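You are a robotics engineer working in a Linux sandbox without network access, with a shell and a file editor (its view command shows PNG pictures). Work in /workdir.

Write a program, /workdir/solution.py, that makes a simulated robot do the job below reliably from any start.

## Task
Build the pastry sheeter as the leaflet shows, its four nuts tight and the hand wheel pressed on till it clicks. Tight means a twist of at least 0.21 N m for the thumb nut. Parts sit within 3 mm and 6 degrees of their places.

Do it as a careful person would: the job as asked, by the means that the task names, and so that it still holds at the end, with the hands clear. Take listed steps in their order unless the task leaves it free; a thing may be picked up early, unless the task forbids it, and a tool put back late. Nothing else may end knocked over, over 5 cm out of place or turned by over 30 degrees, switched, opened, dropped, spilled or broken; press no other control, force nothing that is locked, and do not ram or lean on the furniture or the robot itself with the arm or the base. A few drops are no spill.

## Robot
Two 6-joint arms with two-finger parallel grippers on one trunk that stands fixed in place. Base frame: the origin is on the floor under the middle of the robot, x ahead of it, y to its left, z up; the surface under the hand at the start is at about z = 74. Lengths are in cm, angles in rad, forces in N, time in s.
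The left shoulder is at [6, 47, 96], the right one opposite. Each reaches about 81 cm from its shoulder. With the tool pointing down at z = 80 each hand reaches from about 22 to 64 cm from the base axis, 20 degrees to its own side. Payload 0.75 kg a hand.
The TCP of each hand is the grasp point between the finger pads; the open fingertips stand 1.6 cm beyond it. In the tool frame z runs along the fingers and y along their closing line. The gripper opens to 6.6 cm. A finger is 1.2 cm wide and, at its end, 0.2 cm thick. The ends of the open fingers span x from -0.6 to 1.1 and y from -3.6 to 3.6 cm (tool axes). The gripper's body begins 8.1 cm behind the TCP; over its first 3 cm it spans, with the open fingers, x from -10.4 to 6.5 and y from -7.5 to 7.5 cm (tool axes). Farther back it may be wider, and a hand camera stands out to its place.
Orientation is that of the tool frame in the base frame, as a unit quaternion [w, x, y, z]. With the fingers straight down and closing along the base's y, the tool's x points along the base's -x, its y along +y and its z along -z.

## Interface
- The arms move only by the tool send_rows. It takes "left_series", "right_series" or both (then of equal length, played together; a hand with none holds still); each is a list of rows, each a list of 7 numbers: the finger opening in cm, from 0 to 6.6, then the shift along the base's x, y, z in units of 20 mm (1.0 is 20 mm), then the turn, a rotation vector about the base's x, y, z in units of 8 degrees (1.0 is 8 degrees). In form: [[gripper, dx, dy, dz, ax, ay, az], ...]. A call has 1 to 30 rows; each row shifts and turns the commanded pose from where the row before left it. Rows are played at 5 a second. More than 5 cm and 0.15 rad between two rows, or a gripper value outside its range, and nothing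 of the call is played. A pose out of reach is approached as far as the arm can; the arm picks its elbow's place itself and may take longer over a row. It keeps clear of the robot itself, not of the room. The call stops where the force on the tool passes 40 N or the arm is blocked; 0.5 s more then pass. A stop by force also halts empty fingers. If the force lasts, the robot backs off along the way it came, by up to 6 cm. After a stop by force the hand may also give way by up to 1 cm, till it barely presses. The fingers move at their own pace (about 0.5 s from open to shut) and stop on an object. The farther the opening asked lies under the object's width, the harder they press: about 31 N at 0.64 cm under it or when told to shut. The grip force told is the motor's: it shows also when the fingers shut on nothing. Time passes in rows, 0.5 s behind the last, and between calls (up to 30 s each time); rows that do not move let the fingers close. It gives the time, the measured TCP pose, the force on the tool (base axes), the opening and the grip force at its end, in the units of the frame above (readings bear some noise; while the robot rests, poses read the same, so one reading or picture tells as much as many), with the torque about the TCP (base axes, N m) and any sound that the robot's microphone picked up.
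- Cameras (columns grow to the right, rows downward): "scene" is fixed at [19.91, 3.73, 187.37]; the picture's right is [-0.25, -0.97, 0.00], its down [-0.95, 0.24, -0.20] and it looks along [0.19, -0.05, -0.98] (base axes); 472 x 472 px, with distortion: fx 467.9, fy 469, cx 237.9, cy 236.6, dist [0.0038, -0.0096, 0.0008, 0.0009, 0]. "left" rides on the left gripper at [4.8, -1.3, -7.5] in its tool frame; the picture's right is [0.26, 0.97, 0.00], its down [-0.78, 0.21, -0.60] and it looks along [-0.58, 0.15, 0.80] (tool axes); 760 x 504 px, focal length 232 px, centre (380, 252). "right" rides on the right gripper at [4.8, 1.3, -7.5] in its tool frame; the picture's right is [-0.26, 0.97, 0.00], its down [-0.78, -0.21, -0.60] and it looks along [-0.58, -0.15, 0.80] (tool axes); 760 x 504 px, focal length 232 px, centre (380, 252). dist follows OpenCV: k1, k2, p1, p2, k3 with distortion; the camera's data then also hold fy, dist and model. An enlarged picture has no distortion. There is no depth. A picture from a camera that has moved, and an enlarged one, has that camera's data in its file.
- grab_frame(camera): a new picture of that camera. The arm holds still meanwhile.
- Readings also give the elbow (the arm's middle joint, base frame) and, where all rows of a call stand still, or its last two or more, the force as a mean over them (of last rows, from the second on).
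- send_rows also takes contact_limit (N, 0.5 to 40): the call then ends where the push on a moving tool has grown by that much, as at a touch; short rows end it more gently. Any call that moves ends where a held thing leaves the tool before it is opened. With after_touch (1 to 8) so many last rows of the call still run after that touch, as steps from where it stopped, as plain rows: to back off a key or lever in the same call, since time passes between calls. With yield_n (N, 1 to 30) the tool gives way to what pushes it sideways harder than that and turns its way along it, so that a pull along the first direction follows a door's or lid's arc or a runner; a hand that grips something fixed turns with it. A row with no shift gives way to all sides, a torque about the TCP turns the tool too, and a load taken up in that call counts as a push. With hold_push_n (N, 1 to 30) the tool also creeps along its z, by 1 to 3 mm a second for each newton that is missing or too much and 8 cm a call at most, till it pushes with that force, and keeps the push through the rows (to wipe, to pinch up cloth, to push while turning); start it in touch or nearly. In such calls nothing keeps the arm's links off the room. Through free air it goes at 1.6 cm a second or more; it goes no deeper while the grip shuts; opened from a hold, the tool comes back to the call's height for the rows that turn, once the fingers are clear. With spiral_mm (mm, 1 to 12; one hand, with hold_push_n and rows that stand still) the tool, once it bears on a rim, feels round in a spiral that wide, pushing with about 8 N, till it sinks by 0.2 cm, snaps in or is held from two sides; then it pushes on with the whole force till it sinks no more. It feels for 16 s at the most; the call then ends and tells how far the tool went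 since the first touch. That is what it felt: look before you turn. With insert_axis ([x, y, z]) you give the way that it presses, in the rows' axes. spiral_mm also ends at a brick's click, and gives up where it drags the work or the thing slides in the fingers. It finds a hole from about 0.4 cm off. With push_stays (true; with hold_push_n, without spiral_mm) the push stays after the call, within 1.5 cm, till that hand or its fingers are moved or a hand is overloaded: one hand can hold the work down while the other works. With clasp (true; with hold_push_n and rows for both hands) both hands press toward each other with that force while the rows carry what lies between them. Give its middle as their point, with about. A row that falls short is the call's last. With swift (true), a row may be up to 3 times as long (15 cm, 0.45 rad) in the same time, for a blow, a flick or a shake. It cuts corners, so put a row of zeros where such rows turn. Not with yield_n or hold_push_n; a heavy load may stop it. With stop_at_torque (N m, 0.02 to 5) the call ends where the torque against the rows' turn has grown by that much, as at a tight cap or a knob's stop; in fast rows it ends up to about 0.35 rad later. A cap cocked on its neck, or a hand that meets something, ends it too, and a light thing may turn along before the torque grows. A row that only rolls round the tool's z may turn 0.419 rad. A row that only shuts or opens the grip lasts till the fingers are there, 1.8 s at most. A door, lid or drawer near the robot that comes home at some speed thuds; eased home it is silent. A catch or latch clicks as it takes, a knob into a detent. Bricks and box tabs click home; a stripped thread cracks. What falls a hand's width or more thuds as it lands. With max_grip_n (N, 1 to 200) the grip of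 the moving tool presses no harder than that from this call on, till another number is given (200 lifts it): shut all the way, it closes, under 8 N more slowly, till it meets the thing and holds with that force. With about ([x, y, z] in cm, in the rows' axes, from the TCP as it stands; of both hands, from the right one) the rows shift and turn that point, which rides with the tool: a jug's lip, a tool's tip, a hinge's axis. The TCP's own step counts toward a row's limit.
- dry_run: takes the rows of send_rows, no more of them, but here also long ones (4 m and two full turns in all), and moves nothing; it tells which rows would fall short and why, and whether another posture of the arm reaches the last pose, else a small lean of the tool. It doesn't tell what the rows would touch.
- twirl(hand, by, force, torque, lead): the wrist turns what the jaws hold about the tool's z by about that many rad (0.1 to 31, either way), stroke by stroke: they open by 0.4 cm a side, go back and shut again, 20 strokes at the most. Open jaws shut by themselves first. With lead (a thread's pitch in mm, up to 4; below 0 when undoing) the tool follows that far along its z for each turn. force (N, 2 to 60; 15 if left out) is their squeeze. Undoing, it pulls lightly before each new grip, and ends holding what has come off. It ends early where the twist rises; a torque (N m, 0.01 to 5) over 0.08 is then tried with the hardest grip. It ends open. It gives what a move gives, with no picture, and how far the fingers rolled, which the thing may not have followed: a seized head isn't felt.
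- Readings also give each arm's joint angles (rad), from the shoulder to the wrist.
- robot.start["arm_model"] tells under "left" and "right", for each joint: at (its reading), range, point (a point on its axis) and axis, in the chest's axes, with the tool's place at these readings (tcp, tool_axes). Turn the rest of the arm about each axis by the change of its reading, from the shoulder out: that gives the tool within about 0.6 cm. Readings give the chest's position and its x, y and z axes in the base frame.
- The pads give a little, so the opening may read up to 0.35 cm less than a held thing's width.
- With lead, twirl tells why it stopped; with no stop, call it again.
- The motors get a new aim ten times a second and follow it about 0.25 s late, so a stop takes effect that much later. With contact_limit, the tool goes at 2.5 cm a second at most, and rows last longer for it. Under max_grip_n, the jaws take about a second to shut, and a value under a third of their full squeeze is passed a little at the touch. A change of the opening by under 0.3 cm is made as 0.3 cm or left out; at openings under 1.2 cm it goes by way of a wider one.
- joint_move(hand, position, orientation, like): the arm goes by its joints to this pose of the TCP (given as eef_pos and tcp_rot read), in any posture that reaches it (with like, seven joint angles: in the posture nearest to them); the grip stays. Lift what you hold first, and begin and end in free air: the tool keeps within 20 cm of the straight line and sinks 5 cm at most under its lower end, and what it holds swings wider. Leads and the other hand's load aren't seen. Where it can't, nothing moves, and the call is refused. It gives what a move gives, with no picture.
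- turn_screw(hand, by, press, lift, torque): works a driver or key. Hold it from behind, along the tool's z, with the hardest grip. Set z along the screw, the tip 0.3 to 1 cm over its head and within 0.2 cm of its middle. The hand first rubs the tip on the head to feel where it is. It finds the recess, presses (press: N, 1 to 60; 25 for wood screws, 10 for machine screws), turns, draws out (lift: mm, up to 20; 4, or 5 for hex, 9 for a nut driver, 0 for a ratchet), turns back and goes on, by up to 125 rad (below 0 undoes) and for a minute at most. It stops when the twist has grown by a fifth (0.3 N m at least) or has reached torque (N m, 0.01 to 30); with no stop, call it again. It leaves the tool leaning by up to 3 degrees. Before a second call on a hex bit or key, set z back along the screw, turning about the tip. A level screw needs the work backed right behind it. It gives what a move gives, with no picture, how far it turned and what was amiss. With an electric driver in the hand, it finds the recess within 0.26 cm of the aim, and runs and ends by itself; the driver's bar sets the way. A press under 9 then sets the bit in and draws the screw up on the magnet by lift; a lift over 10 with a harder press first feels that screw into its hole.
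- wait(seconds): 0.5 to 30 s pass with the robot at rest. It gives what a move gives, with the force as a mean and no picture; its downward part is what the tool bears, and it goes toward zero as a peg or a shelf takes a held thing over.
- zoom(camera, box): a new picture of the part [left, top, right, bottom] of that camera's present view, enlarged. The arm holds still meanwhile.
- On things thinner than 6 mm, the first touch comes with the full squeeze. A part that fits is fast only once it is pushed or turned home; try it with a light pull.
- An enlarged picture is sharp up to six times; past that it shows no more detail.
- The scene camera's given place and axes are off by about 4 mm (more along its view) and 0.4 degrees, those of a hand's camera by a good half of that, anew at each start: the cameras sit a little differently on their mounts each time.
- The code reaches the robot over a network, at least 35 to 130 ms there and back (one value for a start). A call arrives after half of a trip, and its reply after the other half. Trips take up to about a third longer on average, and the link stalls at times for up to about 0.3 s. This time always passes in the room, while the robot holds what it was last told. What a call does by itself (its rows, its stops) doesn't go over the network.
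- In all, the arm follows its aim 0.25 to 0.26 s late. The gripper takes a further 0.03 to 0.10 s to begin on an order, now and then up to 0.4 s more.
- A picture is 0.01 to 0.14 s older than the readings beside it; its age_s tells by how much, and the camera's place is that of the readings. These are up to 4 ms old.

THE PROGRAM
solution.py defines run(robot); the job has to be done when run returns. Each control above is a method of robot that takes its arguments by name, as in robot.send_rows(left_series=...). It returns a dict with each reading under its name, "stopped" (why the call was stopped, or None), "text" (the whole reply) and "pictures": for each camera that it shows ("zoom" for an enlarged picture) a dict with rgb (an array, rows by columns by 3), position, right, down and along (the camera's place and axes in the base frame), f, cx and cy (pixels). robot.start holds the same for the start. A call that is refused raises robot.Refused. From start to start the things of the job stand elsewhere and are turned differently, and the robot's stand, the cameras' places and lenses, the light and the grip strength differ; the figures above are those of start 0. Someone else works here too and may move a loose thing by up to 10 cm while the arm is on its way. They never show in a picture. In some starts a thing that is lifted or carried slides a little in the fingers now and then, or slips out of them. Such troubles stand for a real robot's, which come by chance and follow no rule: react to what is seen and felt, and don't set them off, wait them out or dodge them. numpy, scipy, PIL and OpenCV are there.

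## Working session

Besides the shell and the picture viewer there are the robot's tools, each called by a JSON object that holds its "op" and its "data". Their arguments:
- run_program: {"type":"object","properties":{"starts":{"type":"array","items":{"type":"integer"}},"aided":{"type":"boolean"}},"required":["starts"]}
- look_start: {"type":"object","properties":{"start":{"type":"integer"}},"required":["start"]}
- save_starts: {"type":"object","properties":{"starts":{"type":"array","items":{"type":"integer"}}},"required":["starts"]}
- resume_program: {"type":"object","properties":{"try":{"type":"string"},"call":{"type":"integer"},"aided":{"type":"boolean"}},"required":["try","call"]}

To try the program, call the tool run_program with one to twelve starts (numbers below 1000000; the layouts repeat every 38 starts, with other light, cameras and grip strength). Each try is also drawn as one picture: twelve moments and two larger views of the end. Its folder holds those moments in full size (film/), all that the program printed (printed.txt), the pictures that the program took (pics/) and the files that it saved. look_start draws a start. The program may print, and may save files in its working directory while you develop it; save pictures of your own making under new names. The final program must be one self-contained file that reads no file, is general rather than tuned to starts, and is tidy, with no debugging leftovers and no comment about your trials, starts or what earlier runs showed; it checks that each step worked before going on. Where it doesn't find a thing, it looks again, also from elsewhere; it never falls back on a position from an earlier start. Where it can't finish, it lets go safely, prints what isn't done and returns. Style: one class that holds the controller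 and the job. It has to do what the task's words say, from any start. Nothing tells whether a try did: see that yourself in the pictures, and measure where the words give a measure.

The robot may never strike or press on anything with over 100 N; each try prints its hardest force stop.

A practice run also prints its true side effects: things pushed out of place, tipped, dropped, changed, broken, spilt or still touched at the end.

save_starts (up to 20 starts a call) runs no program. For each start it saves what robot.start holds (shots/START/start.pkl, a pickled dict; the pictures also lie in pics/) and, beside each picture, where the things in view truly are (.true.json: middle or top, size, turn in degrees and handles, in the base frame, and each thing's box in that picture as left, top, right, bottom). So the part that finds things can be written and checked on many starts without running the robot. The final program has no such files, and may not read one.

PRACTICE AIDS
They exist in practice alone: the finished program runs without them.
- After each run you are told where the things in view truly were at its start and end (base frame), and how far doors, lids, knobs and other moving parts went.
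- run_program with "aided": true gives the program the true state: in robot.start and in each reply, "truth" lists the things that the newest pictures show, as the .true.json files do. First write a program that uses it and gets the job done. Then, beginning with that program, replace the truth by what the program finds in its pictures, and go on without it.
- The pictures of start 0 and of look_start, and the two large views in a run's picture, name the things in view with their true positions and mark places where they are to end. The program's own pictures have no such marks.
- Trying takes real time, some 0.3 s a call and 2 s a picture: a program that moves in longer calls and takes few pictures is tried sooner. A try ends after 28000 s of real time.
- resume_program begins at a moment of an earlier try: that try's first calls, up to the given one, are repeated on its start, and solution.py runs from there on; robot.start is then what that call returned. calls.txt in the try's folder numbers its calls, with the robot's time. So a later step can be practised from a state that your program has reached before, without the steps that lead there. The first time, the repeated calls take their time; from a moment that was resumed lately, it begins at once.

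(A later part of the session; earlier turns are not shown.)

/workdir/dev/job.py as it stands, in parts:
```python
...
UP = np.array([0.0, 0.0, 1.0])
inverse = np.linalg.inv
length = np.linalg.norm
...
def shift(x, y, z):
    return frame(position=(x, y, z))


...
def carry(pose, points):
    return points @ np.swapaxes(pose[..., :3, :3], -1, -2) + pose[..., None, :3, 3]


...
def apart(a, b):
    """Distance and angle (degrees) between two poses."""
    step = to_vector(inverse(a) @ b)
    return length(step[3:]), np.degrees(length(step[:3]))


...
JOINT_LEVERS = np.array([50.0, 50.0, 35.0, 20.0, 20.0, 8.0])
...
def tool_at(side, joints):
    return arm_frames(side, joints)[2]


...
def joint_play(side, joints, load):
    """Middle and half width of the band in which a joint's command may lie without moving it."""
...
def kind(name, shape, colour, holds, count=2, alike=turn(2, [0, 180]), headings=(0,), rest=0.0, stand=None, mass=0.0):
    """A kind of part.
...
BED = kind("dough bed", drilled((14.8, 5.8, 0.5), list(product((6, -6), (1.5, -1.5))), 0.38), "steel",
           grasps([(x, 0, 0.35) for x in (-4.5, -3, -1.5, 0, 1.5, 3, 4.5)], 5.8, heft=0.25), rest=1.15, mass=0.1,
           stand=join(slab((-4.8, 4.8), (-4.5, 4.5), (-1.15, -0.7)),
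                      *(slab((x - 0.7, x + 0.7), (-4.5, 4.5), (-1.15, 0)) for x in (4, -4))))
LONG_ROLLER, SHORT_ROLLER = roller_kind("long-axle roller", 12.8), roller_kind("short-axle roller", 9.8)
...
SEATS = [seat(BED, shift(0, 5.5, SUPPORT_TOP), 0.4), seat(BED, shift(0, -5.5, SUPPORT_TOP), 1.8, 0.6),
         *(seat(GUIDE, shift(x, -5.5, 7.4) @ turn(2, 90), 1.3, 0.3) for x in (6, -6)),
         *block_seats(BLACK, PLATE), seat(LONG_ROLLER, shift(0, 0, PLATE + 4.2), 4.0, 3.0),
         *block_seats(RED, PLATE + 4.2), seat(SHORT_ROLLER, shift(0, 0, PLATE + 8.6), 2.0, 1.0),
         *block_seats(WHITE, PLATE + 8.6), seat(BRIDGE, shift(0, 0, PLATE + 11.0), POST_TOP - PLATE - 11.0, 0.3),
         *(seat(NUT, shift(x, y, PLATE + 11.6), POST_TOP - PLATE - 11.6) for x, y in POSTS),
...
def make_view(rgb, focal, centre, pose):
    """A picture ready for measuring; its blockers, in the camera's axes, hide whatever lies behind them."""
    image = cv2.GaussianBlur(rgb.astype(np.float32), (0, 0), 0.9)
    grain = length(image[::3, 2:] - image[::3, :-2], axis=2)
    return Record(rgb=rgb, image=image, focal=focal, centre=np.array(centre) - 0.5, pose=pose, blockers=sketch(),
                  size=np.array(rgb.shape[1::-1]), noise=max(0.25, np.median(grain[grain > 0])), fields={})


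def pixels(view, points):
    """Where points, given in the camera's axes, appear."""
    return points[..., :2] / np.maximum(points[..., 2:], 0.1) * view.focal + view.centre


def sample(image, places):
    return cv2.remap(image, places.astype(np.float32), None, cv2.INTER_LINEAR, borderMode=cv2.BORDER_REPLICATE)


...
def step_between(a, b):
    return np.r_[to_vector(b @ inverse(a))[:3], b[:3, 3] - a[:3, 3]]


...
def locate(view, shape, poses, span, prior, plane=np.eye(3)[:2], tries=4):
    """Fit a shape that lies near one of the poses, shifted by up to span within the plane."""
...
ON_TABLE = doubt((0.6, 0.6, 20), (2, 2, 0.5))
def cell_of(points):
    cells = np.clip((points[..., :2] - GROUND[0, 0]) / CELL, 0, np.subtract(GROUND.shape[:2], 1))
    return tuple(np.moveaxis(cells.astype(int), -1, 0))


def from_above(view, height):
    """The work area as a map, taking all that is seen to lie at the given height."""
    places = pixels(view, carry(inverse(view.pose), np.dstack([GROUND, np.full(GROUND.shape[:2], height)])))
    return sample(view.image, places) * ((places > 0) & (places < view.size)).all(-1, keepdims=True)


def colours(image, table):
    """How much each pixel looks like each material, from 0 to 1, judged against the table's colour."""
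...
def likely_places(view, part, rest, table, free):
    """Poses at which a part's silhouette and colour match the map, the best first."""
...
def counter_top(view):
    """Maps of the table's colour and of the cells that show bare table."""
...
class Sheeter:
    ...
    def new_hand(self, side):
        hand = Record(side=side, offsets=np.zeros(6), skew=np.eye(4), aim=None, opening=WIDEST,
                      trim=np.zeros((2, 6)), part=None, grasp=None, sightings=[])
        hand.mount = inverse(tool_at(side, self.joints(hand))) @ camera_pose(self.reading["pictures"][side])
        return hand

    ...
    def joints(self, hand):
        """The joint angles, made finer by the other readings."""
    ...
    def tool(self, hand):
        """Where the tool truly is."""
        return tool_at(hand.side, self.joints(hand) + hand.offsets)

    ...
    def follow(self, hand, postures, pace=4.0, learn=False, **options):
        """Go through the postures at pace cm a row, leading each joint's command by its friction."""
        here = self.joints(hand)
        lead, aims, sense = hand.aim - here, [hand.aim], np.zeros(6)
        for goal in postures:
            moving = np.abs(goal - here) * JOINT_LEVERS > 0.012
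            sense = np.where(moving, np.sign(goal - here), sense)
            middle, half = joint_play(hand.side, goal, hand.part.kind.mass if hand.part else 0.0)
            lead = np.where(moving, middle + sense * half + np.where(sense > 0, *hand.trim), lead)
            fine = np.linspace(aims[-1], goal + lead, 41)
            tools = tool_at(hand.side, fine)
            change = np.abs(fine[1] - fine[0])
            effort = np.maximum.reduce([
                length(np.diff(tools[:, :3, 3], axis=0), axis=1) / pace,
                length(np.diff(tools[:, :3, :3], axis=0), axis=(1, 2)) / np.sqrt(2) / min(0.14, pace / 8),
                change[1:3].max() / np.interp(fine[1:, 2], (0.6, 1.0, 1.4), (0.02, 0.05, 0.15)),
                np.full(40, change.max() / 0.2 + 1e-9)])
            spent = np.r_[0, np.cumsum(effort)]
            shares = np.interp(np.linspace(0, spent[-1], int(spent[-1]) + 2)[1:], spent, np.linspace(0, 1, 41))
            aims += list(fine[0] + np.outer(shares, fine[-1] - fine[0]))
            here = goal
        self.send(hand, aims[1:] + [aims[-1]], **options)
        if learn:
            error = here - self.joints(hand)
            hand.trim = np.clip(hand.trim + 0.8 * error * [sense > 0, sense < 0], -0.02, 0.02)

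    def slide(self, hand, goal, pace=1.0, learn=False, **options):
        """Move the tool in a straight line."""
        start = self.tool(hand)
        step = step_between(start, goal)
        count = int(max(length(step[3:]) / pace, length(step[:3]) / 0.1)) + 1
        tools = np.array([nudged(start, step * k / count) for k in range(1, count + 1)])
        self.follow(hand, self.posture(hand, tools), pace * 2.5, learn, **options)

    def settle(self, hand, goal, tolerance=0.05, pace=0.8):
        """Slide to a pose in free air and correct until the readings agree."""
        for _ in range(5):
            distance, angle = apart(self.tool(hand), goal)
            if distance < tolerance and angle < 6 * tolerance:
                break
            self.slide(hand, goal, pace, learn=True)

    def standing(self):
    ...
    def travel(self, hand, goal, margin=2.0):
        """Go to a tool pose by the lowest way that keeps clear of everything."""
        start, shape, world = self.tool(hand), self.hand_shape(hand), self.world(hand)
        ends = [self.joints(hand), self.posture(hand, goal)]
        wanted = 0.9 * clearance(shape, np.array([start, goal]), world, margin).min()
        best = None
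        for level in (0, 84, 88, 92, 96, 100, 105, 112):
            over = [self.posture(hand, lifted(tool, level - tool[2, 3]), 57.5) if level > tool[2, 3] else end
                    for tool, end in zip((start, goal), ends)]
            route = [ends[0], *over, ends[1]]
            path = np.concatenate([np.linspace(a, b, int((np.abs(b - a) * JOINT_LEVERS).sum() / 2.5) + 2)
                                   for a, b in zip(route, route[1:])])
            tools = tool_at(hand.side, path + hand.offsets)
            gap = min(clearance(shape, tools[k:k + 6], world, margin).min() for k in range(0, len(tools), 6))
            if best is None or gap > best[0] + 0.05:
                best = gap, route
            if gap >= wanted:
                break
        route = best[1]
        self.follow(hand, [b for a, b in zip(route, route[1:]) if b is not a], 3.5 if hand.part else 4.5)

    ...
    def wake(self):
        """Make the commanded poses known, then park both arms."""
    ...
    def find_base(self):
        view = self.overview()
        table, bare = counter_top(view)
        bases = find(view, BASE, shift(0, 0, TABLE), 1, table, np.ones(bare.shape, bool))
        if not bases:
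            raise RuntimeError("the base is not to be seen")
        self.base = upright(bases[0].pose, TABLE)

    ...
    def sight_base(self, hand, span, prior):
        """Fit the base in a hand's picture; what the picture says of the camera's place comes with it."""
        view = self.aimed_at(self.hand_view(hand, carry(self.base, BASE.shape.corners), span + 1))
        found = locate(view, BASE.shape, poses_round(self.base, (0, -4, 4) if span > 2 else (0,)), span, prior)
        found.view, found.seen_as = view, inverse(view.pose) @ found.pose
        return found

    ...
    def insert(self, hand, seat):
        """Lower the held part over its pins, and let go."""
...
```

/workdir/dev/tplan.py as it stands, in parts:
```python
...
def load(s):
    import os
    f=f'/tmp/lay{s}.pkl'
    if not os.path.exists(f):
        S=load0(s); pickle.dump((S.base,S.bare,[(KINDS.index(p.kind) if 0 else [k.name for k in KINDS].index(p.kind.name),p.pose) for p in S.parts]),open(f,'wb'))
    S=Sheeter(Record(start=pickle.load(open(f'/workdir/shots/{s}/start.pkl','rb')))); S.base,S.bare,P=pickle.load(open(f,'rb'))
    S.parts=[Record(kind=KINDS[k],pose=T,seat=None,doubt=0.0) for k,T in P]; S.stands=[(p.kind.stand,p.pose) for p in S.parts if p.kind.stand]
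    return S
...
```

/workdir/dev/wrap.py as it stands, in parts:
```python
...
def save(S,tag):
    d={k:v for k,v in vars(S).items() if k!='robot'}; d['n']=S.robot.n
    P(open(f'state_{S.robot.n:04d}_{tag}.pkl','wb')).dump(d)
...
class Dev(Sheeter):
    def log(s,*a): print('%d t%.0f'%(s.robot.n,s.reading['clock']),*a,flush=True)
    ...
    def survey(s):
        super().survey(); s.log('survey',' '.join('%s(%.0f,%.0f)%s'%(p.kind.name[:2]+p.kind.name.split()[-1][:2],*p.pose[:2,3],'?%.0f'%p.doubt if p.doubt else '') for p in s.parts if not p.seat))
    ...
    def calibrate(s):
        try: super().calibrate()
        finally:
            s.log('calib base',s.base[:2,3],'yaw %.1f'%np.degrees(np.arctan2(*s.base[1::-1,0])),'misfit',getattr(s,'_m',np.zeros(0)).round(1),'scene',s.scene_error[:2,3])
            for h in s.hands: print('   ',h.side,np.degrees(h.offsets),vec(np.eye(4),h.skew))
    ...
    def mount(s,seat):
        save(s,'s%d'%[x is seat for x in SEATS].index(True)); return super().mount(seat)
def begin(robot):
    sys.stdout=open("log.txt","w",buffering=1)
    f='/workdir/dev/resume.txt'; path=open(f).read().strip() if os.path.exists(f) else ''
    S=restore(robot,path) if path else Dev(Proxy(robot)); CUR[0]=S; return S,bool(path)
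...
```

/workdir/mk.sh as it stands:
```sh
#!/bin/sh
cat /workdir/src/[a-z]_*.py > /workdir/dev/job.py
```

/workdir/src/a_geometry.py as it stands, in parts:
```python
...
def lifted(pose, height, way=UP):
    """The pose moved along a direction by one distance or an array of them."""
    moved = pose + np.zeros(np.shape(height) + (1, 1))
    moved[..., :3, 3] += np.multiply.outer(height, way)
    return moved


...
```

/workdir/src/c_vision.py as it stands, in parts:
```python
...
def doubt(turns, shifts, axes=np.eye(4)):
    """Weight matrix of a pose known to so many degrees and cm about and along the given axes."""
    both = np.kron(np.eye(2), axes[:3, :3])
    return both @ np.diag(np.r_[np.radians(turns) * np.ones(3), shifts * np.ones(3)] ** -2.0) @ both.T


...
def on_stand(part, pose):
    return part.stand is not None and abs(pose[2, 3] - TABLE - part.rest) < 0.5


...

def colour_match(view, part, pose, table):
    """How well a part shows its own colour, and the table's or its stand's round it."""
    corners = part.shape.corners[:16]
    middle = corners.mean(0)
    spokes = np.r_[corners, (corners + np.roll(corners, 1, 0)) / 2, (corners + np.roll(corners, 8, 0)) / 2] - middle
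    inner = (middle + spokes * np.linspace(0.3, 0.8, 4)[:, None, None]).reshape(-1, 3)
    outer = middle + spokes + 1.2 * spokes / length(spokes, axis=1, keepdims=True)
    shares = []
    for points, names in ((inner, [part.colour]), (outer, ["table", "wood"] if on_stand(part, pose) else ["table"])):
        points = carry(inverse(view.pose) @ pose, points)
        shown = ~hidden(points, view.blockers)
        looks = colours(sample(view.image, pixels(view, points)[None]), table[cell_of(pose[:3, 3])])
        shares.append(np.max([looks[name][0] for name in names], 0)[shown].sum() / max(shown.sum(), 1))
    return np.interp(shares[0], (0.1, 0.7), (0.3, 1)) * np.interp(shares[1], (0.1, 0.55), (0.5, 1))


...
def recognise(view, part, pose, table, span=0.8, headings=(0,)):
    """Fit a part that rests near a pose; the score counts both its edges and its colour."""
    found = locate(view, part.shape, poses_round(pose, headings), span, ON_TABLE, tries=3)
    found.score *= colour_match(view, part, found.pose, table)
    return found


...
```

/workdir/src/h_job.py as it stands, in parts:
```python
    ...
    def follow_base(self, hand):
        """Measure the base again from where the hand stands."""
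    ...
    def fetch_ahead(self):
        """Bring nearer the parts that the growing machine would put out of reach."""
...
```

```bash
cd /workdir && cat src/g_choosing.py src/h_job.py; cat dev/wrap.py; cat solution.py; ls dev runs
```

```text
    # ------------------------------------------------------------ choosing

    def seat_site(self, seat):
        way = self.base[:3, :3] @ seat.way
        return site(self.base @ seat.poses, self.world(), 0.6, seat.entry, seat.fall, way)

    def free_spots(self, part):
        """Poses in which a kind of part would have room on the bare table."""
        free = self.bare.copy()
        for shape, pose in self.standing():
            free[footprint(shape, pose)] = False
        room = CELL * cv2.distanceTransform(np.pad(free, 1).astype(np.uint8), cv2.DIST_L2, 5)[1:-1, 1:-1]
        rest = TABLE - part.shape.corners[:, 2].min()
        spots = np.array([shift(x, y, rest) for x, y in GROUND[::8, ::8][room[::8, ::8] > 1.5]]).reshape(-1, 1, 4, 4)
        poses = (spots @ turn(2, np.arange(0, 360, 30))).reshape(-1, 4, 4)
        return poses[room[cell_of(carry(poses, part.shape.dots))].min(1) > 0.7]

    def holds(self, part, world):
        """The hands and grasps that may take a part, each with its site (None for the grasp that holds it now)."""
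        holder = self.holder(part)
        if holder:
            return [(part, holder, holder.grasp, None)]
        place = site(part.pose @ part.kind.alike, world, 1.2)
        return [(part, hand, grasp, place) for hand in self.hands for grasp in part.kind.grasps]

    def machine_before(self, seat):
        """The machine as it will stand when a seat is to be filled."""
        earlier = SEATS[:[other is seat for other in SEATS].index(True)]
        return join(moved(BASE.shape, self.base), *(moved(s.kind.shape, self.base @ s.pose) for s in earlier))

    def plan(self, parts, seat, ahead=False):
        """The best way to bring one of the parts to its seat: a pick, and a meeting if one grasp will not do.

        With ahead, the seat's turn has not come, and the part is only to be laid ready for it.
        """
        goal, world, spots = self.seat_site(seat), self.world(), self.free_spots(seat.kind)
        picks = [hold for part in parts for hold in self.holds(part, world)]
        pick_costs = np.array([rough_pick(*pick) for pick in picks])
        if ahead:
            goal.world = self.machine_before(seat)
            world = join(world, goal.world)

        def direct(*pick):
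            plan = exact_pick(*pick)
            plan.cost += approach(plan.hand, plan.grasp, goal).cost if plan.cost < HOPELESS else 0
            return plan

        def relayed(pick, taker, take):
            plan = exact_pick(*pick)
            plan.cost += RELAY + take.cost + approach(taker, take, goal).cost
            if plan.cost < HOPELESS:
                both = seat.kind, plan.hand, plan.grasp, taker, take, world
                plan.meeting = None if seat.kind.stand else meeting_on_table(*both, spots)
                if not (plan.meeting or ahead or taker is plan.hand):
                    plan.meeting = meeting_in_air(*both)
                plan.cost += plan.meeting.cost / 2 if plan.meeting else HOPELESS
            return plan

        rough = [site_strain(hand, grasp, goal).min() if grasp.firm and not ahead else HOPELESS
                 for _, hand, grasp, _ in picks]
        best = cheapest(picks, pick_costs + rough, direct)
        takes = [(hand, grasp) for hand in self.hands for grasp in seat.kind.grasps if grasp.firm]
        rough = pick_costs[:, None] + [RELAY + take.cost + site_strain(taker, take, goal).min() for taker, take in takes]
        pairs = np.argwhere(rough < (best.cost - 1 if best else HOPELESS))
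        other = cheapest([(picks[i], *takes[j]) for i, j in pairs], rough[tuple(pairs.T)], relayed,
                         30 if seat.kind.stand else 4)
        return min((plan for plan in (best, other) if plan), key=lambda plan: plan.cost, default=None)

    def pick_cost(self, part, world):
        picks = self.holds(part, world)
        best = cheapest(picks, [rough_pick(*pick) for pick in picks], exact_pick)
        return best.cost if best else HOPELESS

    # ------------------------------------------------------------ handling a part

    def make_room(self, hand):
        for other in self.hands:
            if other is not hand and not other.part:
                self.park(other)

    def sight(self, hand, part, span):
        """Measure a part that rests, or that the other hand holds, from close by."""
        view = self.close_view(hand, part, span + 0.7)
        if self.holder(part):
            poses, prior = part.pose[None], doubt(2, 0.4)
        else:
            headings = (0,) if span < 2 or part.kind is NUT else range(0, 360, 12) if part.kind is WHEEL else (0, -6, 6)
            poses, prior = poses_round(part.pose, headings), doubt((0.5, 0.5, 10), (2, 2, 0.15))
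        found = locate(view, part.kind.shape, poses, span, prior)
        if found.score < 0.25:
            self.misses.append((part.kind, part.pose[:2, 3]))
            raise RuntimeError(f"the {part.kind.name} is not where it was")
        part.pose = found.pose

    def feel(self, hand):
        """Measure how the part lies in the fingers."""
        part, grasp = hand.part, hand.grasp
        if abs(self.width(hand) - grasp.width) > (0.6 if grasp.firm else 1.6):
            raise RuntimeError(f"the {part.kind.name} is not in the fingers")
        part.pose = self.tool(hand) @ inverse(grasp.pose)
        view = self.close_view(hand, part)
        pads = view.tool @ shift(*PAD)
        if grasp.firm:
            poses = pads @ turn(1, [0, -7, 7]) @ shift(*-PAD) @ inverse(grasp.pose)
            prior = doubt((0.8, 6, 0.8), (0.6, 0.1, 0.6), view.tool)
        else:
            poses, prior = view.tool @ inverse(np.array([grasp.pose, grasp.square])), doubt(10, 0.6)
        found = locate(view, part.kind.shape, poses, 0.9, prior, view.tool[:3, ::2].T)
        if found.score < 0.2:
            raise RuntimeError(f"the {part.kind.name} lies oddly in the fingers")
        hand.grasp = Record(**{**vars(grasp), "pose": inverse(found.pose) @ view.tool, "cost": 0.0})
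        part.pose = found.pose

    def pick(self, hand, part, pose, grasp):
        """Take a part from where it rests, or from the other hand; pose is the one that the grasp refers to."""
        part.pose, giver = pose, self.holder(part)
        way = -(pose @ grasp.pose)[:3, 2] if giver else UP
        self.make_room(hand)
        self.set_jaws(hand, spread_for(grasp, 1.2))
        self.travel(hand, lifted(pose @ grasp.pose, 5.0, way))
        self.sight(hand, part, 1.0 if giver else 3.0)
        self.slide(hand, lifted(part.pose @ grasp.pose, 2.6, way), learn=True)
        self.sight(hand, part, 0.6)
        tool = part.pose @ grasp.pose
        self.settle(hand, lifted(tool, 2.0, way), 0.12)
        self.slide(hand, lifted(tool, 0.5, way), learn=True)
        self.settle(hand, tool, 0.1)
        self.set_jaws(hand, 0.0)
        if abs(self.width(hand) - grasp.width) > (0.6 if grasp.firm else 1.6):
            raise RuntimeError(f"the fingers missed the {part.kind.name}")
        if giver:
            self.let_go(giver, -self.tool(giver)[:3, 2], 5.0, 1.2)
        hand.part, hand.grasp = part, Record(**{**vars(grasp), "pose": inverse(part.pose) @ self.tool(hand)})
        if not giver:
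            self.slide(hand, lifted(self.tool(hand), 3.0), 1.5)
        self.feel(hand)

    def let_go(self, hand, way, rise, slack):
        tool, grasp = self.tool(hand), hand.grasp
        self.set_jaws(hand, spread_for(grasp, slack))
        hand.part = hand.grasp = None
        self.slide(hand, lifted(tool, rise, way), 1.5)

    def pass_on(self, hand, meeting):
        """Hold the part out, or set it down, for the next grasp."""
        self.make_room(hand)
        part = hand.part
        self.travel(hand, lifted(meeting.pose @ hand.grasp.pose, 0.0 if meeting.taker else 3.0))
        self.feel(hand)
        if not meeting.taker:
            tool = meeting.pose @ hand.grasp.pose
            self.slide(hand, lifted(tool, 0.6), learn=True)
            self.slide(hand, lifted(tool, 0.05))
            self.let_go(hand, UP, 4.0, 0.8)
            part.pose, part.doubt = meeting.pose, 0.0

    def follow_base(self, hand):
        """Measure the base again from where the hand stands."""
        found = self.sight_base(hand, 0.6, doubt((0.25, 0.25, 2), (0.5, 0.5, 0.1)))
        if found.score < 0.2:
            raise RuntimeError("the base is not where it was")
        for part in self.parts:
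            if part.seat:
                part.pose = found.pose @ inverse(self.base) @ part.pose
        self.base = upright(found.pose, TABLE)
        return found.pose

    def line_up(self, hand, seat):
        """Bring the held part to just before its seat; returns the tool's pose for the part seated, and the fall."""
        self.make_room(hand)
        place = self.seat_site(seat)
        way = approach(hand, hand.grasp, place)
        local = inverse(self.base) @ way.pose
        self.travel(hand, lifted(way.pose @ hand.grasp.pose, seat.entry + 1.5, place.way))
        for _ in range(3):
            base = self.follow_base(hand)
            self.feel(hand)
            tool = base @ local @ hand.grasp.pose
            error = step_between(self.tool(hand), tool)
            self.slide(hand, lifted(tool, seat.entry + 0.8, place.way), learn=True)
            if length(np.cross(error[3:], place.way)) < 0.4 and length(error[:3]) < 0.04:
                break
        self.settle(hand, lifted(tool, seat.entry + 0.3, place.way))
        return tool, place.way, way.fall

    def insert(self, hand, seat):
        """Lower the held part over its pins, and let go."""
        part = hand.part
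        tool, way, fall = self.line_up(hand, seat)
        for height in (max(seat.entry - 0.6, fall), fall):
            self.slide(hand, lifted(tool, height, way), 0.8)
            if (self.tool(hand) - tool)[:3, 3] @ way > height + 0.3:
                self.slide(hand, lifted(tool, seat.entry + 1.5, way))
                raise RuntimeError(f"the {part.kind.name} does not go on")
        self.let_go(hand, UP, max(4.0, seat.entry + 1 - fall), 0.6)
        part.pose, part.seat = self.base @ seat.pose, seat
        self.check_seated(hand, part)

    def check_seated(self, hand, part):
        view = self.close_view(hand, part)
        poses = lifted(part.pose, np.arange(0, part.seat.entry + 0.5, 0.5), self.base[:3, :3] @ part.seat.way)
        found = locate(view, part.kind.shape, poses, 0.3, doubt(3, 0.4))
        distance, angle = apart(found.pose, part.pose)
        if found.score < 0.2 or distance > 0.3 or angle > 5:
            raise RuntimeError(f"the {part.kind.name} is not seated")

    def mount(self, seat):
        """Bring a part to its seat, by way of another grasp if need be."""
        for _ in range(6):
            loose = [part for part in self.parts if part.kind is seat.kind and not part.seat]
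            held = [part for part in loose if self.holder(part)]
            plan = self.plan(held or loose, seat) if loose else None
            if plan is None:
                raise RuntimeError(f"no {seat.kind.name} is within reach")
            if not held:
                self.pick(plan.hand, plan.part, plan.pose, plan.grasp)
            elif plan.meeting:
                self.pass_on(plan.hand, plan.meeting)
                if plan.meeting.taker:
                    self.pick(plan.meeting.taker, plan.part, plan.part.pose @ plan.meeting.turn, plan.meeting.take)
            else:
                return self.insert(plan.hand, seat)
        raise RuntimeError(f"no grasp brings the {seat.kind.name} to its place")

    def fetch_ahead(self):
        """Bring nearer the parts that the growing machine would put out of reach."""
        for part in list(self.parts):
            seat = [seat for seat in SEATS if seat.kind is part.kind][-1]
            if part.seat or part.kind.stand:
                continue
            if self.pick_cost(part, self.machine_before(seat)) > self.pick_cost(part, self.world()) + 4:
                plan = self.plan([part], seat, ahead=True)
                if plan:
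                    self.pick(plan.hand, part, plan.pose, plan.grasp)
                    self.pass_on(plan.hand, (self.plan([part], seat, ahead=True) or plan).meeting)
import sys,pickle,time,os,json,traceback,functools; sys.path.insert(0,'/workdir/dev')
import job
from job import *
np.set_printoptions(precision=2,suppress=True,linewidth=220)
class Proxy:
    def __init__(s,r,n=0): s.r=r; s.n=n; s.start=r.start; s.Refused=r.Refused; s.fmax=0
    def __getattr__(s,k):
        f=getattr(s.r,k)
        def g(**a):
            s.n+=1; o=f(**a)
            if o.get('stopped'): print('   STOP',s.n,k,o['stopped'][:110])
            t=o.get('text','')
            for l in t.splitlines():
                if any(w in l.lower() for w in ('sound','heard','click','thud','crack')): print('   HEARD',s.n,l[:150])
            return o
        return g
OBJ=list(KINDS)+list(SEATS)
class P(pickle.Pickler):
    def persistent_id(s,o):
        if isinstance(o,Record):
            for i,x in enumerate(OBJ):
                if x is o: return i
class U(pickle.Unpickler):
    def persistent_load(s,i): return OBJ[i]
def save(S,tag):
    d={k:v for k,v in vars(S).items() if k!='robot'}; d['n']=S.robot.n
    P(open(f'state_{S.robot.n:04d}_{tag}.pkl','wb')).dump(d)
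def restore(robot,f):
    d=U(open(f,'rb')).load(); S=Dev.__new__(Dev); S.robot=Proxy(robot,d.pop('n')); vars(S).update(d); return S
def desc(g):
    z=g.pose[:3,2]; return '%+.1f/%+.0f%s'%(carry(g.pose,PAD[None])[0,0],np.degrees(np.arcsin(np.clip(z[0] if abs(z[1])<.05 else np.hypot(*z[:2]),-1,1))),('*' if g.width==5.4 else '')+('' if g.firm else '~'))
def vec(a,b):
    v=to_vector(inverse(a)@b); return 'mm%s deg%s'%((v[3:]*10).round(1),np.degrees(v[:3]).round(1))
def overlay(view,shape,pose,name):
    im=np.ascontiguousarray(view.rgb[:,:,::-1].clip(0,255).astype(np.uint8))
    for p in visible_edges(view,shape,pose).places: cv2.circle(im,(int(round(p[0]*8)),int(round(p[1]*8))),7,(255,0,255),-1,cv2.LINE_AA,3)
    os.makedirs('ov',exist_ok=True); cv2.imwrite(f'ov/{name}.jpg',im)
CUR=[None]
_locate=job.locate
def locate_(view,shape,poses,*a,**k):
    f=_locate(view,shape,poses,*a,**k); S=CUR[0]; who=sys._getframe(1).f_code.co_name
    if getattr(view,'hand',None) and who!='recognise':
        name=next((k.name for k in KINDS if k.shape is shape),'?')
        print('    %d %s %s sc %.2f n %d %s'%(S.robot.n,who,name[:9],f.score,f.seen,vec(poses[0],f.pose)))
        overlay(view,shape,f.pose,'%04d_%s'%(S.robot.n,who))
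        if os.path.exists('/workdir/dev/keepviews'):
            pickle.dump((view.rgb,view.focal,view.centre+.5,view.pose,view.blockers,name,poses,a,k,f.pose),open('ov/%04d.pkl'%S.robot.n,'wb'))
    return f
job.locate=locate_
class Dev(Sheeter):
    def log(s,*a): print('%d t%.0f'%(s.robot.n,s.reading['clock']),*a,flush=True)
    def send(s,hand,aims,**k):
        a0,q0=hand.aim.copy(),s.joints(hand)
        try: super().send(hand,aims,**k)
        finally:
            with open('moves.pkl','ab') as f: pickle.dump(dict(n=s.robot.n,side=hand.side,a0=a0,q0=q0,aims=np.array(aims),q=s.joints(hand),F=s.reading[hand.side+'_wrist_force'],T=s.reading[hand.side+'_wrist_torque'],held=hand.part and hand.part.kind.name,who=[sys._getframe(i).f_code.co_name for i in (1,2,3,4)],trim=hand.trim.copy(),t=s.reading['clock']),f)
    def scene_view(s):
        v=super().scene_view(); pickle.dump((v.rgb.clip(0,255).astype(np.uint8),v.focal,v.centre+.5,v.pose),open('scene.pkl','wb')); return v
    def survey(s):
        super().survey(); s.log('survey',' '.join('%s(%.0f,%.0f)%s'%(p.kind.name[:2]+p.kind.name.split()[-1][:2],*p.pose[:2,3],'?%.0f'%p.doubt if p.doubt else '') for p in s.parts if not p.seat))
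    def adjust(s):
        m=super().adjust(); s._m=m; return m
    def calibrate(s):
        try: super().calibrate()
        finally:
            s.log('calib base',s.base[:2,3],'yaw %.1f'%np.degrees(np.arctan2(*s.base[1::-1,0])),'misfit',getattr(s,'_m',np.zeros(0)).round(1),'scene',s.scene_error[:2,3])
            for h in s.hands: print('   ',h.side,np.degrees(h.offsets),vec(np.eye(4),h.skew))
    def plan(s,parts,seat,**k):
        t=time.process_time(); p=super().plan(parts,seat,**k)
        s.log('plan',seat.kind.name,'%.0fs'%(time.process_time()-t),p and 'cost %.1f %s %s %s'%(p.cost,p.hand.side,desc(p.grasp),'' if not p.meeting else 'via %s %s'%(p.meeting.pose[:3,3].round(),desc(p.meeting.take) if p.meeting.taker else 'table')))
        return p
    def settle(s,hand,goal,*a,**k):
        n=s.robot.n; super().settle(hand,goal,*a,**k); print('    %d settle %d %s'%(s.robot.n,s.robot.n-n,vec(goal,s.tool(hand))))
    def slide(s,hand,goal,*a,**k):
        super().slide(hand,goal,*a,**k)
        if sys._getframe(1).f_code.co_name not in('settle','let_go'): print('    %d slide %s F%s d%.1f'%(s.robot.n,(step_between(goal,s.tool(hand))[3:]*10).round(1),np.round(s.reading[hand.side+'_wrist_force']),joints_for(hand.side,goal)[1]))
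    def set_jaws(s,hand,o):
        super().set_jaws(hand,o)
        if o==0: print('    %d shut %.2f'%(s.robot.n,s.width(hand)))
    def mount(s,seat):
        save(s,'s%d'%[x is seat for x in SEATS].index(True)); return super().mount(seat)
def begin(robot):
    sys.stdout=open("log.txt","w",buffering=1)
    f='/workdir/dev/resume.txt'; path=open(f).read().strip() if os.path.exists(f) else ''
    S=restore(robot,path) if path else Dev(Proxy(robot)); CUR[0]=S; return S,bool(path)
def moves(f):
    o=[]
    with open(f,'rb') as h:
        while True:
            try: o.append(pickle.load(h))
            except EOFError: return o
import sys; sys.path.insert(0,'/workdir/dev')
from wrap import *
def run(robot):
    s,resumed=begin(robot)
    h=s.hands[0]
    s.travel(h,shift(40,5,97)@FINGERS_DOWN); print('d',joints_for('left',s.tool(h))[1])
    e=np.array([1,0,0,1,0,1.])
    def rep(tag):
        l=(h.aim-s.joints(h))*1e3; print(tag,l.round(1),np.array(s.reading['left_wrist_force']))
    for tag,f in (('one',lambda a,b:[b]),('one+0',lambda a,b:[b]*4),('ten',lambda a,b:list(np.linspace(a,b,11)[1:])),
                  ('taper',lambda a,b:[b+(a-b)*k for k in (.3,.1,.03,.01,.003,.001,0)])):
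        for k in range(8):
            s.send(h,f(h.aim,h.aim+(-1)**k*.02*e)); rep(tag)
        s.reading=s.robot.wait(seconds=1); rep('  wait')
    for size in (1e-6,1e-4,5e-4):
        for k in range(6):
            s.send(h,[h.aim+(-1)**k*size*e]); rep('tiny%g'%size)
    print(s.reading['text'][:900])
dev:
Ts.pkl
__pycache__
armfit.py
ba.py
calib.py
exp.py
fitall.py
fits.pkl
gm.py
job.py
keepviews
kin.py
meas.py
meas2.py
models.py
mont.py
parts.py
resume.txt
tfind.py
tplan.py
vis.py
wrap.py

runs:
002_start0
003_start0
004_start0
005_start1
005_start12
005_start3
005_start4
005_start7
005_start9
006_start12
007_start13
007_start19
007_start2
007_start8
008_start19
008_start2
009_start2
010_start2
011_start0
011_start19
011_start2
012_start0
012_start1
012_start10
012_start13
012_start3
012_start4
012_start6
012_start9
013_start19
014_start19
015_start19
```

View /workdir/start0/pics/000_scene.png

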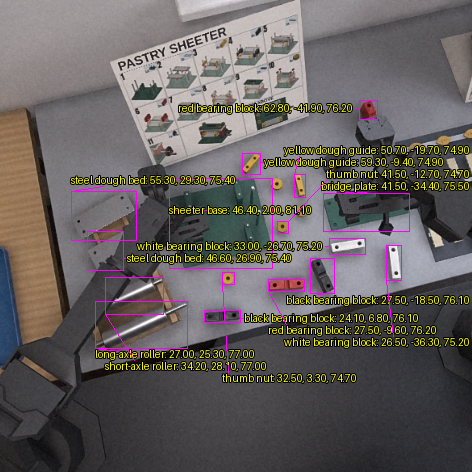

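```bash
cd /workdir && cat dev/tfind.py dev/mont.py dev/tplan.py; ls shots | head -30; ls runs/012_start0 runs/013_start19 | head -40; cat shots/19/pics/*scene*.true.json | head -c 3000
```

```text
import sys,pickle,time,json,glob; sys.path.insert(0,'/workdir/dev')
from job import *
from mont import mont
np.set_printoptions(precision=1,suppress=True,linewidth=200)
def draw(view,items):
    im=np.ascontiguousarray(view.rgb[:,:,::-1].clip(0,255).astype(np.uint8))
    for shape,T in items:
        for p in visible_edges(view,shape,T).places: cv2.circle(im,(int(round(p[0]*8)),int(round(p[1]*8))),5,(255,0,255),-1,cv2.LINE_AA,3)
    return im
if __name__=='__main__':
  ims=[]
  for f in sorted(glob.glob('runs/012_start*/scene.pkl')):
    s=int(f.split('start')[1].split('/')[0]); t=time.time()
    v=make_view(*pickle.load(open(f,'rb'))); table,bare=counter_top(v); free=np.ones(bare.shape,bool); f0=free.copy()
    out=[]; items=[]
    tr=json.load(open(f'shots/{s}/pics/000_scene.true.json'))['things']
    for k in KINDS:
        F=find(v,k,shift(0,0,TABLE+k.rest),k.count+1,table,free); 
        for i,x in enumerate(F):
            e=min(length(np.array(t['centre'][:2])-x.pose[:2,3]) for t in tr)
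            if i<k.count: free[footprint(k.shape,x.pose)]=False; items.append((k.shape,x.pose)); v.blockers=join(v.blockers,moved(k.shape,inverse(v.pose)@x.pose))
            out.append(('%s %.2f/%.1f' if i<k.count else '(%s %.2f/%.0f)')%(k.name[:3] if i==0 else '',x.score,e))
        if len(F)<k.count: out.append('MISSING '+k.name)
        if k is BASE: out.append('yaw %.0f/%.0f'%(np.degrees(np.arctan2(*F[0].pose[1::-1,0])),tr[0]['yaw']))
    print(s,'%.1fs'%(time.time()-t),'n%.1f'%v.noise,' '.join(out))
    v.blockers=sketch(); v.image=draw(v,items).astype(np.float32); im=from_above(v,74); im[~f0]*=.4; im[bare]*=(.8,1,.8); ims.append(im[::-1,::-1].astype(np.uint8))
  mont(ims,3)
import sys,cv2,numpy as np,glob
def mont(files,cols,out='/workdir/pics/m.png',scale=1.0):
    ims=[cv2.imread(f) if isinstance(f,str) else f for f in files]
    ims=[cv2.resize(i,None,fx=scale,fy=scale,interpolation=cv2.INTER_AREA) if scale!=1 else i for i in ims]
    H=max(i.shape[0] for i in ims);W=max(i.shape[1] for i in ims)
    rows=(len(ims)+cols-1)//cols
    M=np.zeros((rows*H,cols*W,3),np.uint8)
    for k,i in enumerate(ims): M[k//cols*H:k//cols*H+i.shape[0],k%cols*W:k%cols*W+i.shape[1]]=i
    cv2.imwrite(out,M)
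if __name__=='__main__':
    mont(sys.argv[3:],int(sys.argv[1]),scale=float(sys.argv[2]))
import sys,pickle,time,json,glob; sys.path.insert(0,'/workdir/dev')
from job import *
def load(s):
    import os
    f=f'/tmp/lay{s}.pkl'
    if not os.path.exists(f):
        S=load0(s); pickle.dump((S.base,S.bare,[(KINDS.index(p.kind) if 0 else [k.name for k in KINDS].index(p.kind.name),p.pose) for p in S.parts]),open(f,'wb'))
    S=Sheeter(Record(start=pickle.load(open(f'/workdir/shots/{s}/start.pkl','rb')))); S.base,S.bare,P=pickle.load(open(f,'rb'))
    S.parts=[Record(kind=KINDS[k],pose=T,seat=None,doubt=0.0) for k,T in P]; S.stands=[(p.kind.stand,p.pose) for p in S.parts if p.kind.stand]
    return S
def load0(s):
    st=pickle.load(open(f'/workdir/shots/{s}/start.pkl','rb')); S=Sheeter(Record(start=st))
    tr=json.load(open(f'/workdir/shots/{s}/pics/000_scene.true.json'))['things']
    key={'black':BLACK,'red ':RED,'white':WHITE,'long-':LONG_ROLLER,'short':SHORT_ROLLER,'bed':BED,'guide':GUIDE,'bridge':BRIDGE,'nut':NUT,'wheel':WHEEL}
    S.base=shift(*tr[0]['centre'][:2],74)@turn(2,tr[0]['yaw'])
    for t in tr[1:]:
        k=next((v for n,v in key.items() if n in t['name']),None)
        if k is None: continue
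        yaw=t['yaw']+(90 if k.name.endswith(('block','guide','roller')) else 0)
        T=shift(*t['centre'][:2],74+k.rest)@turn(2,yaw)
        S.parts.append(Record(kind=k,pose=T,seat=None,doubt=0.0))
        if k.stand: S.stands.append((k.stand,T))
    p=st['pictures']['scene']; v=make_view(cv2.resize(p['rgb'],None,fx=3,fy=3),p['f']*3,(p['cx']*3,p['cy']*3),camera_pose(p))
    for f in glob.glob(f'/workdir/runs/0*_start{s}/scene.pkl')[-1:]: v=make_view(*pickle.load(open(f,'rb')))
    table,S.bare=counter_top(v)
    if not any(q.kind is WHEEL for q in S.parts):
        F=find(v,WHEEL,shift(0,0,74),1,table,np.ones(S.bare.shape,bool))
        if F and F[0].score>.4: S.parts.append(Record(kind=WHEEL,pose=upright(F[0].pose,74),seat=None,doubt=0.0))
    F=find(v,BASE,shift(0,0,74),1,table,np.ones(S.bare.shape,bool)); E=shift(*(S.base-F[0].pose)[:2,3],0) if F else np.eye(4); v.pose=E@v.pose
    for q in S.parts:
        if q.kind is WHEEL: q.pose=E@q.pose
    free=np.ones(S.bare.shape,bool)
    for sh,T in S.standing(): free[cv2.dilate(footprint(sh,T).astype(np.uint8),np.ones((9,9)))>0]=False
    n=4-sum(q.kind is NUT for q in S.parts); table,_=counter_top(v)
    for f in find(v,NUT,shift(0,0,74),n,table,free):
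        if f.score>.42: S.parts.append(Record(kind=NUT,pose=upright(f.pose,74),seat=None,doubt=0.0))
    S.map_table(v); return S
def desc(g):
    z=g.pose[:3,2]; return '%+.1f/%+.0f%s'%(carry(g.pose,PAD[None])[0,0],np.degrees(np.arcsin(z[0] if abs(z[1])<.01 else np.hypot(*z[:2]))),'*' if g.width==5.4 else '')
if __name__=='__main__':
  for s in map(int,sys.argv[1:]):
    S=load(s); out=[]; t0=time.time()
    for seat in SEATS:
        parts=[p for p in S.parts if p.kind is seat.kind and p.seat is None]
        if not parts: continue
        t=time.time(); P=S.plan(parts,seat)
        if P is None: out.append(seat.kind.name.split()[-1][:3].upper()+':NONE'); P=Record(part=parts[0])
        else:
            m=P.meeting; h,g=(m.taker,m.take) if m and m.taker else (P.hand,P.grasp); a=approach(h,g,S.seat_site(seat))
            if P.cost>7 or a.fall>2.5: out.append('%s %.0f %s%s%s%s'%(seat.kind.name[:2]+seat.kind.name.split()[-1][:2],P.cost,P.hand.side[0],desc(P.grasp),(' >%s%s%s'%('A' if m.taker else 'T',h.side[0],desc(g)) if m else ''),' f%.1f'%a.fall if a.fall else ''))
        P.part.pose=S.base@seat.pose; P.part.seat=seat
    print(s,'%.0fs'%(time.time()-t0),' | '.join(out),flush=True)
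0
1
10
11
12
13
14
15
16
17
18
19
2
3
4
5
6
7
8
9
runs/012_start0:
calls.txt
film
film.png
pics
printed.txt
scene.pkl
scene.png
solution.py

runs/013_start19:
calls.txt
film
film.png
ov
pics
printed.txt
scene.pkl
solution.py
state_0044_s0.pkl
state_0044_surveyed.pkl
state_0072_s1.pkl
{"time_s": 0.0, "things": [{"name": "sheeter base", "centre": [42.0, -2.5, 81.1], "size": [22.0, 18.0, 14.3], "yaw": -90.0, "tilt": 0, "foot_top_z": [74.0, 88.3], "box": [134, 170, 240, 284]}, {"name": "black bearing block", "centre": [26.8, -15.0, 76.1], "size": [2.0, 8.0, 4.2], "yaw": -61.0, "tilt": 0, "foot_top_z": [74.0, 78.2], "box": [249, 202, 283, 218]}, {"name": "black bearing block", "centre": [28.0, -40.4, 76.1], "size": [2.0, 8.0, 4.2], "yaw": -9.0, "tilt": 0, "foot_top_z": [74.0, 78.2], "box": [289, 110, 313, 144]}, {"name": "red bearing block", "centre": [27.9, -23.6, 76.2], "size": [2.0, 8.0, 4.4], "yaw": -54.0, "tilt": 0, "foot_top_z": [74.0, 78.4], "box": [259, 170, 293, 190]}, {"name": "red bearing block", "centre": [27.5, -31.0, 76.2], "size": [2.0, 8.0, 4.4], "yaw": -109.0, "tilt": 0, "foot_top_z": [74.0, 78.4], "box": [274, 140, 304, 173]}, {"name": "white bearing block", "centre": [56.5, -18.9, 75.2], "size": [2.0, 8.0, 2.4], "yaw": -176.0, "tilt": 0, "foot_top_z": [74.0, 76.4], "box": [156, 138, 177, 170]}, {"name": "white bearing block", "centre": [36.7, -40.8, 75.2], "size": [2.0, 8.0, 2.4], "yaw": -23.0, "tilt": 0, "foot_top_z": [74.0, 76.4], "box": [263, 102, 285, 128]}, {"name": "long-axle roller", "centre": [28.0, 26.9, 77.0], "size": [4.0, 4.0, 22.6], "yaw": 178.0, "tilt": 90, "foot_top_z": [74.6, 79.3], "box": [155, 321, 211, 420]}, {"name": "short-axle roller", "centre": [35.6, 28.1, 77.0], "size": [4.0, 4.0, 19.6], "yaw": 178.0, "tilt": 90, "foot_top_z": [74.6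, 79.3], "box": [124, 317, 175, 402]}, {"name": "steel dough bed", "centre": [44.5, 23.5, 75.4], "size": [14.8, 5.8, 0.5], "yaw": -78.0, "tilt": 0, "foot_top_z": [75.2, 75.7], "box": [103, 289, 148, 359]}, {"name": "yellow dough guide", "centre": [46.5, -39.1, 74.9], "size": [1.4, 5.4, 1.8], "yaw": -61.0, "tilt": 0, "foot_top_z": [74.0, 75.8], "box": [225, 105, 231, 113]}, {"name": "steel dough bed", "centre": [53.4, 25.3, 75.4], "size": [14.8, 5.8, 0.5], "yaw": -78.0, "tilt": 0, "foot_top_z": [75.2, 75.7], "box": [65, 280, 111, 349]}, {"name": "yellow dough guide", "centre": [50.0, -23.5, 74.9], "size": [1.4, 5.4, 1.8], "yaw": 179.0, "tilt": 0, "foot_top_z": [74.0, 75.8], "box": [190, 139, 205, 161]}, {"name": "bridge plate", "centre": [39.3, -25.0, 75.5], "size": [20.0, 8.0, 3.0], "yaw": 90.0, "tilt": 0, "foot_top_z": [74.0, 77.0], "box": [206, 127, 266, 200]}, {"name": "thumb nut", "centre": [42.2, 12.2, 74.7], "size": [2.8, 2.8, 1.5], "yaw": 115.0, "tilt": 0, "foot_top_z": [74.0, 75.5], "box": [152, 277, 165, 290]}, {"name": "thumb nut", "centre": [26.7, 11.3, 74.7], "size": [2.8, 2.8, 1.5], "yaw": -45.0, "tilt": 0, "foot_top_z": [74.0, 75.5], "box": [215, 301, 227, 313]}]}
```

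```bash
cd /workdir && python - <<'E'
import re
p='src/e_motion.py'; s=open(p).read()
old=s[s.index("        here = self.joints(hand)\n        lead, aims"):s.index("            tools = tool_at(hand.side, fine)")]
new='''        here, aims = self.joints(hand), [hand.aim]
        for goal in postures:
            sense = np.sign(goal - here) * (np.abs(goal - here) * JOINT_LEVERS > 0.025)
            here = np.where(sense, goal, here)
            middle, half = joint_play(hand.side, here, hand.part.kind.mass if hand.part else 0.0)
            fine = np.linspace(aims[-1], here + middle + sense * half + hand.trim, 41)
'''
s=s.replace(old,new)
s=s.replace("            here = goal\n","")
s=s.replace('''            error = here - self.joints(hand)
            hand.trim = np.clip(hand.trim + 0.8 * error * [sense > 0, sense < 0], -0.02, 0.02)
''','''            hand.trim = np.clip(hand.trim + 0.6 * (here - self.joints(hand)), -0.02, 0.02)
''')
s=s.replace("trim=np.zeros((2, 6))","trim=np.zeros(6)")
s=s.replace('''    def settle(self, hand, goal, tolerance=0.05, pace=0.8):
        """Slide to a pose in free air and correct until the readings agree."""
        for _ in range(5):
            distance, angle = apart(self.tool(hand), goal)
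            if distance < tolerance and angle < 6 * tolerance:
                break
            self.slide(hand, goal, pace, learn=True)
''','''    def settle(self, hand, goal, tolerance=0.06, way=UP):
        """Slide to a pose in free air and correct until the readings agree, across the way above all."""
        for _ in range(7):
            error = step_between(self.tool(hand), goal)
            if max(length(np.cross(error[3:], way)), length(error[3:]) / 2.5, 8 * length(error[:3])) < tolerance:
                break
            self.slide(hand, goal, 0.8, learn=True)
''')
s=s.replace("        route = best[1]\n","        route, hand.trim = best[1], np.zeros(6)\n")
open(p,'w').write(s)
E
./mk.sh; cat > /tmp/t.py <<'E'
import sys,pickle; sys.path.insert(0,'/workdir/dev')
from job import *
np.set_printoptions(precision=2,suppress=True,linewidth=200)
v=make_view(*pickle.load(open('runs/013_start19/scene.pkl','rb'))); table,bare=counter_top(v); free=np.ones(bare.shape,bool)
im=from_above(v,77); L=colours(im,table)
out=np.hstack([im[::-1,::-1,::-1]]).astype(np.uint8)
o2=(np.dstack([L['steel'],L['table'],L['wood']])*255)[::-1,::-1].astype(np.uint8)
cv2.imwrite('pics/m.png',cv2.resize(np.vstack([out,o2]),None,fx=1.5,fy=1.5))
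for pose in likely_places(v,SHORT_ROLLER,shift(0,0,77),table,free)[:12]:
    f=locate(v,SHORT_ROLLER.shape,pose[None],1.2,ON_TABLE,tries=3)
    part=SHORT_ROLLER; corners = part.shape.corners[:16]; middle = corners.mean(0)
    spokes = np.r_[corners, (corners + np.roll(corners, 1, 0)) / 2, (corners + np.roll(corners, 8, 0)) / 2] - middle
    inner = (middle + spokes * np.linspace(0.3, 0.8, 4)[:, None, None]).reshape(-1, 3)
    outer = middle + spokes + 1.2 * spokes / length(spokes, axis=1, keepdims=True)
    r=[]
    for pts in (inner,outer):
        l=colours(sample(v.image,pixels(v,carry(inverse(v.pose)@f.pose,pts))[None]),table[cell_of(f.pose[:3,3])]); r+=[l[k].mean() for k in ('steel','wood','table','black')]
    print(f.pose[:3,3],'%.2f'%f.score,np.array(r))
E
python /tmp/t.py
```

```text
[27.88 28.54 77.62] 0.41 [1.   0.01 0.35 0.07 0.24 0.8  0.1  0.04]
[32.6  40.57 77.06] 0.19 [1.   0.02 1.   0.   0.66 0.31 0.66 0.11]
[35.53 39.7  77.11] 0.20 [0.99 0.01 0.99 0.02 0.81 0.25 0.81 0.03]
[ 21.75 -58.3   76.96] 0.23 [1.   0.   1.   0.   0.96 0.01 0.74 0.33]
[ 33.94 -59.56  76.67] 0.40 [0.66 0.2  0.31 0.55 0.74 0.23 0.52 0.42]
[35.3  28.31 77.26] 0.42 [1.   0.04 0.57 0.12 0.29 0.71 0.24 0.  ]
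[ 40.16 -59.31  77.  ] 0.35 [0.78 0.13 0.38 0.58 0.84 0.15 0.59 0.52]
[36.99 28.35 77.21] 0.30 [1.   0.   0.84 0.01 0.63 0.41 0.52 0.11]
[26.43 41.82 76.95] 0.25 [0.74 0.15 0.69 0.2  0.42 0.62 0.42 0.04]
[ 37.38 -49.29  76.99] 0.42 [0.77 0.17 0.37 0.55 0.76 0.2  0.57 0.52]
[ 37.52 -54.57  76.63] 0.41 [0.73 0.18 0.34 0.57 0.69 0.23 0.4  0.54]
[ 34.14 -49.14  77.19] 0.37 [0.75 0.2  0.37 0.51 0.81 0.17 0.61 0.51]
```

View /workdir/pics/m.png

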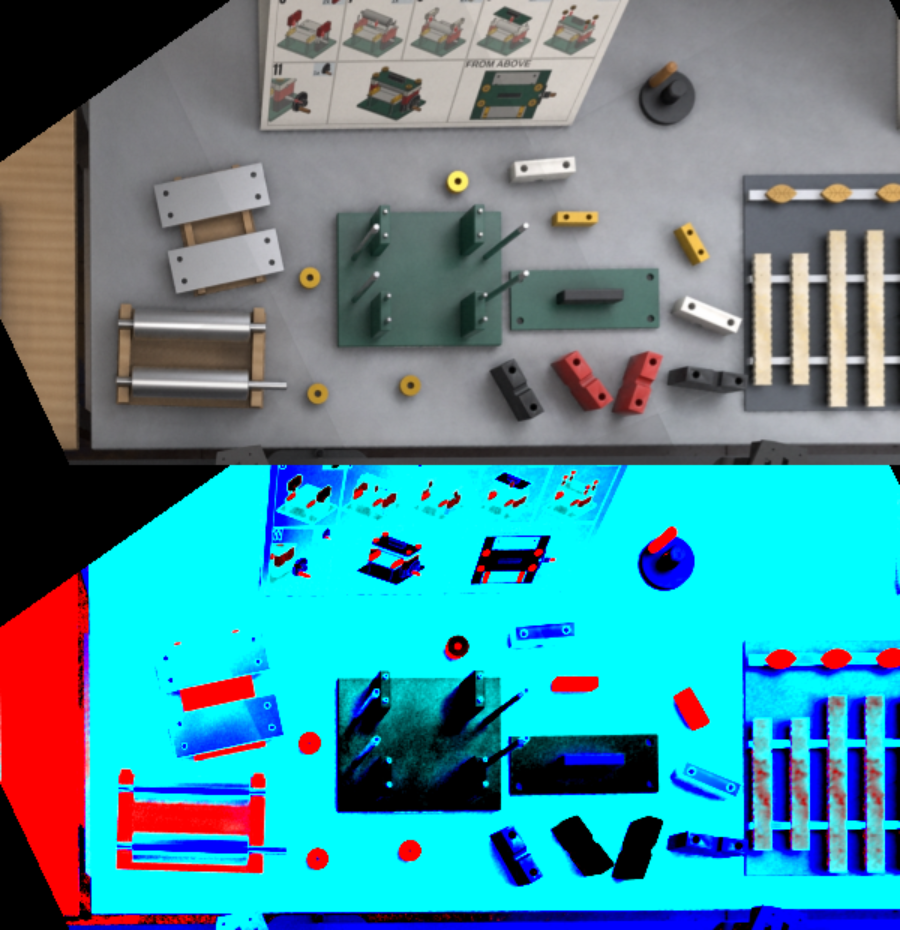

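```bash
cd /workdir && python - <<'E'
p='src/c_vision.py'; s=open(p).read()
s=s.replace('''def colour_match(view, part, pose, table):
    """How well a part shows its own colour, and the table's or its stand's round it."""''','''def colour_match(view, part, pose, table, ground):
    """How well a part shows its own colour, and one of the ground's colours round it."""''')
s=s.replace('''(outer, ["table", "wood"] if on_stand(part, pose) else ["table"])):''','''(outer, ground)):''')
s=s.replace('''    found.score *= colour_match(view, part, found.pose, table)
''','''    ground = ["table"] if not on_stand(part, pose) else ["table", "wood"] if part is BED else ["wood"]
    found.score *= colour_match(view, part, found.pose, table, ground)
''')
open(p,'w').write(s)
p='src/h_job.py'; s=open(p).read()
old=s[s.index("    def follow_base"):s.index("    def line_up")]
new='''    def follow_base(self, hand):
        """The base's pose as the hand's camera measures it from where it stands."""
        found = self.sight_base(hand, 0.3, doubt((0.05, 0.05, 0.06), 0.025))
        if found.score < 0.2:
            raise RuntimeError("the base is not where it was")
        return found.pose

'''
s=s.replace(old,new)
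s=s.replace("self.settle(hand, lifted(tool, seat.entry + 0.3, place.way))","self.settle(hand, lifted(tool, seat.entry + 0.25, place.way), way=place.way)")
open(p,'w').write(s)
E
./mk.sh; rm -f dev/resume.txt; cat > solution.py <<'E'
import sys; sys.path.insert(0,'/workdir/dev')
from wrap import *
def run(robot):
    s,resumed=begin(robot)
    try:
        if not resumed:
            s.wake(); s.find_base(); s.calibrate(); s.survey(); save(s,'surveyed')
            s.fetch_ahead()
        for seat in SEATS[:13]:
            if any(p.seat is seat for p in s.parts): continue
            for k in range(3):
                try: s.mount(seat); break
                except RuntimeError as e:
                    s.log('TROUBLE',e)
                    if k==2 or 'does not go on' not in str(e): raise
        s.log('DONE')
    except Exception: traceback.print_exc(file=sys.stdout)
E
rm dev/keepviews
```

```text
(no output)
```

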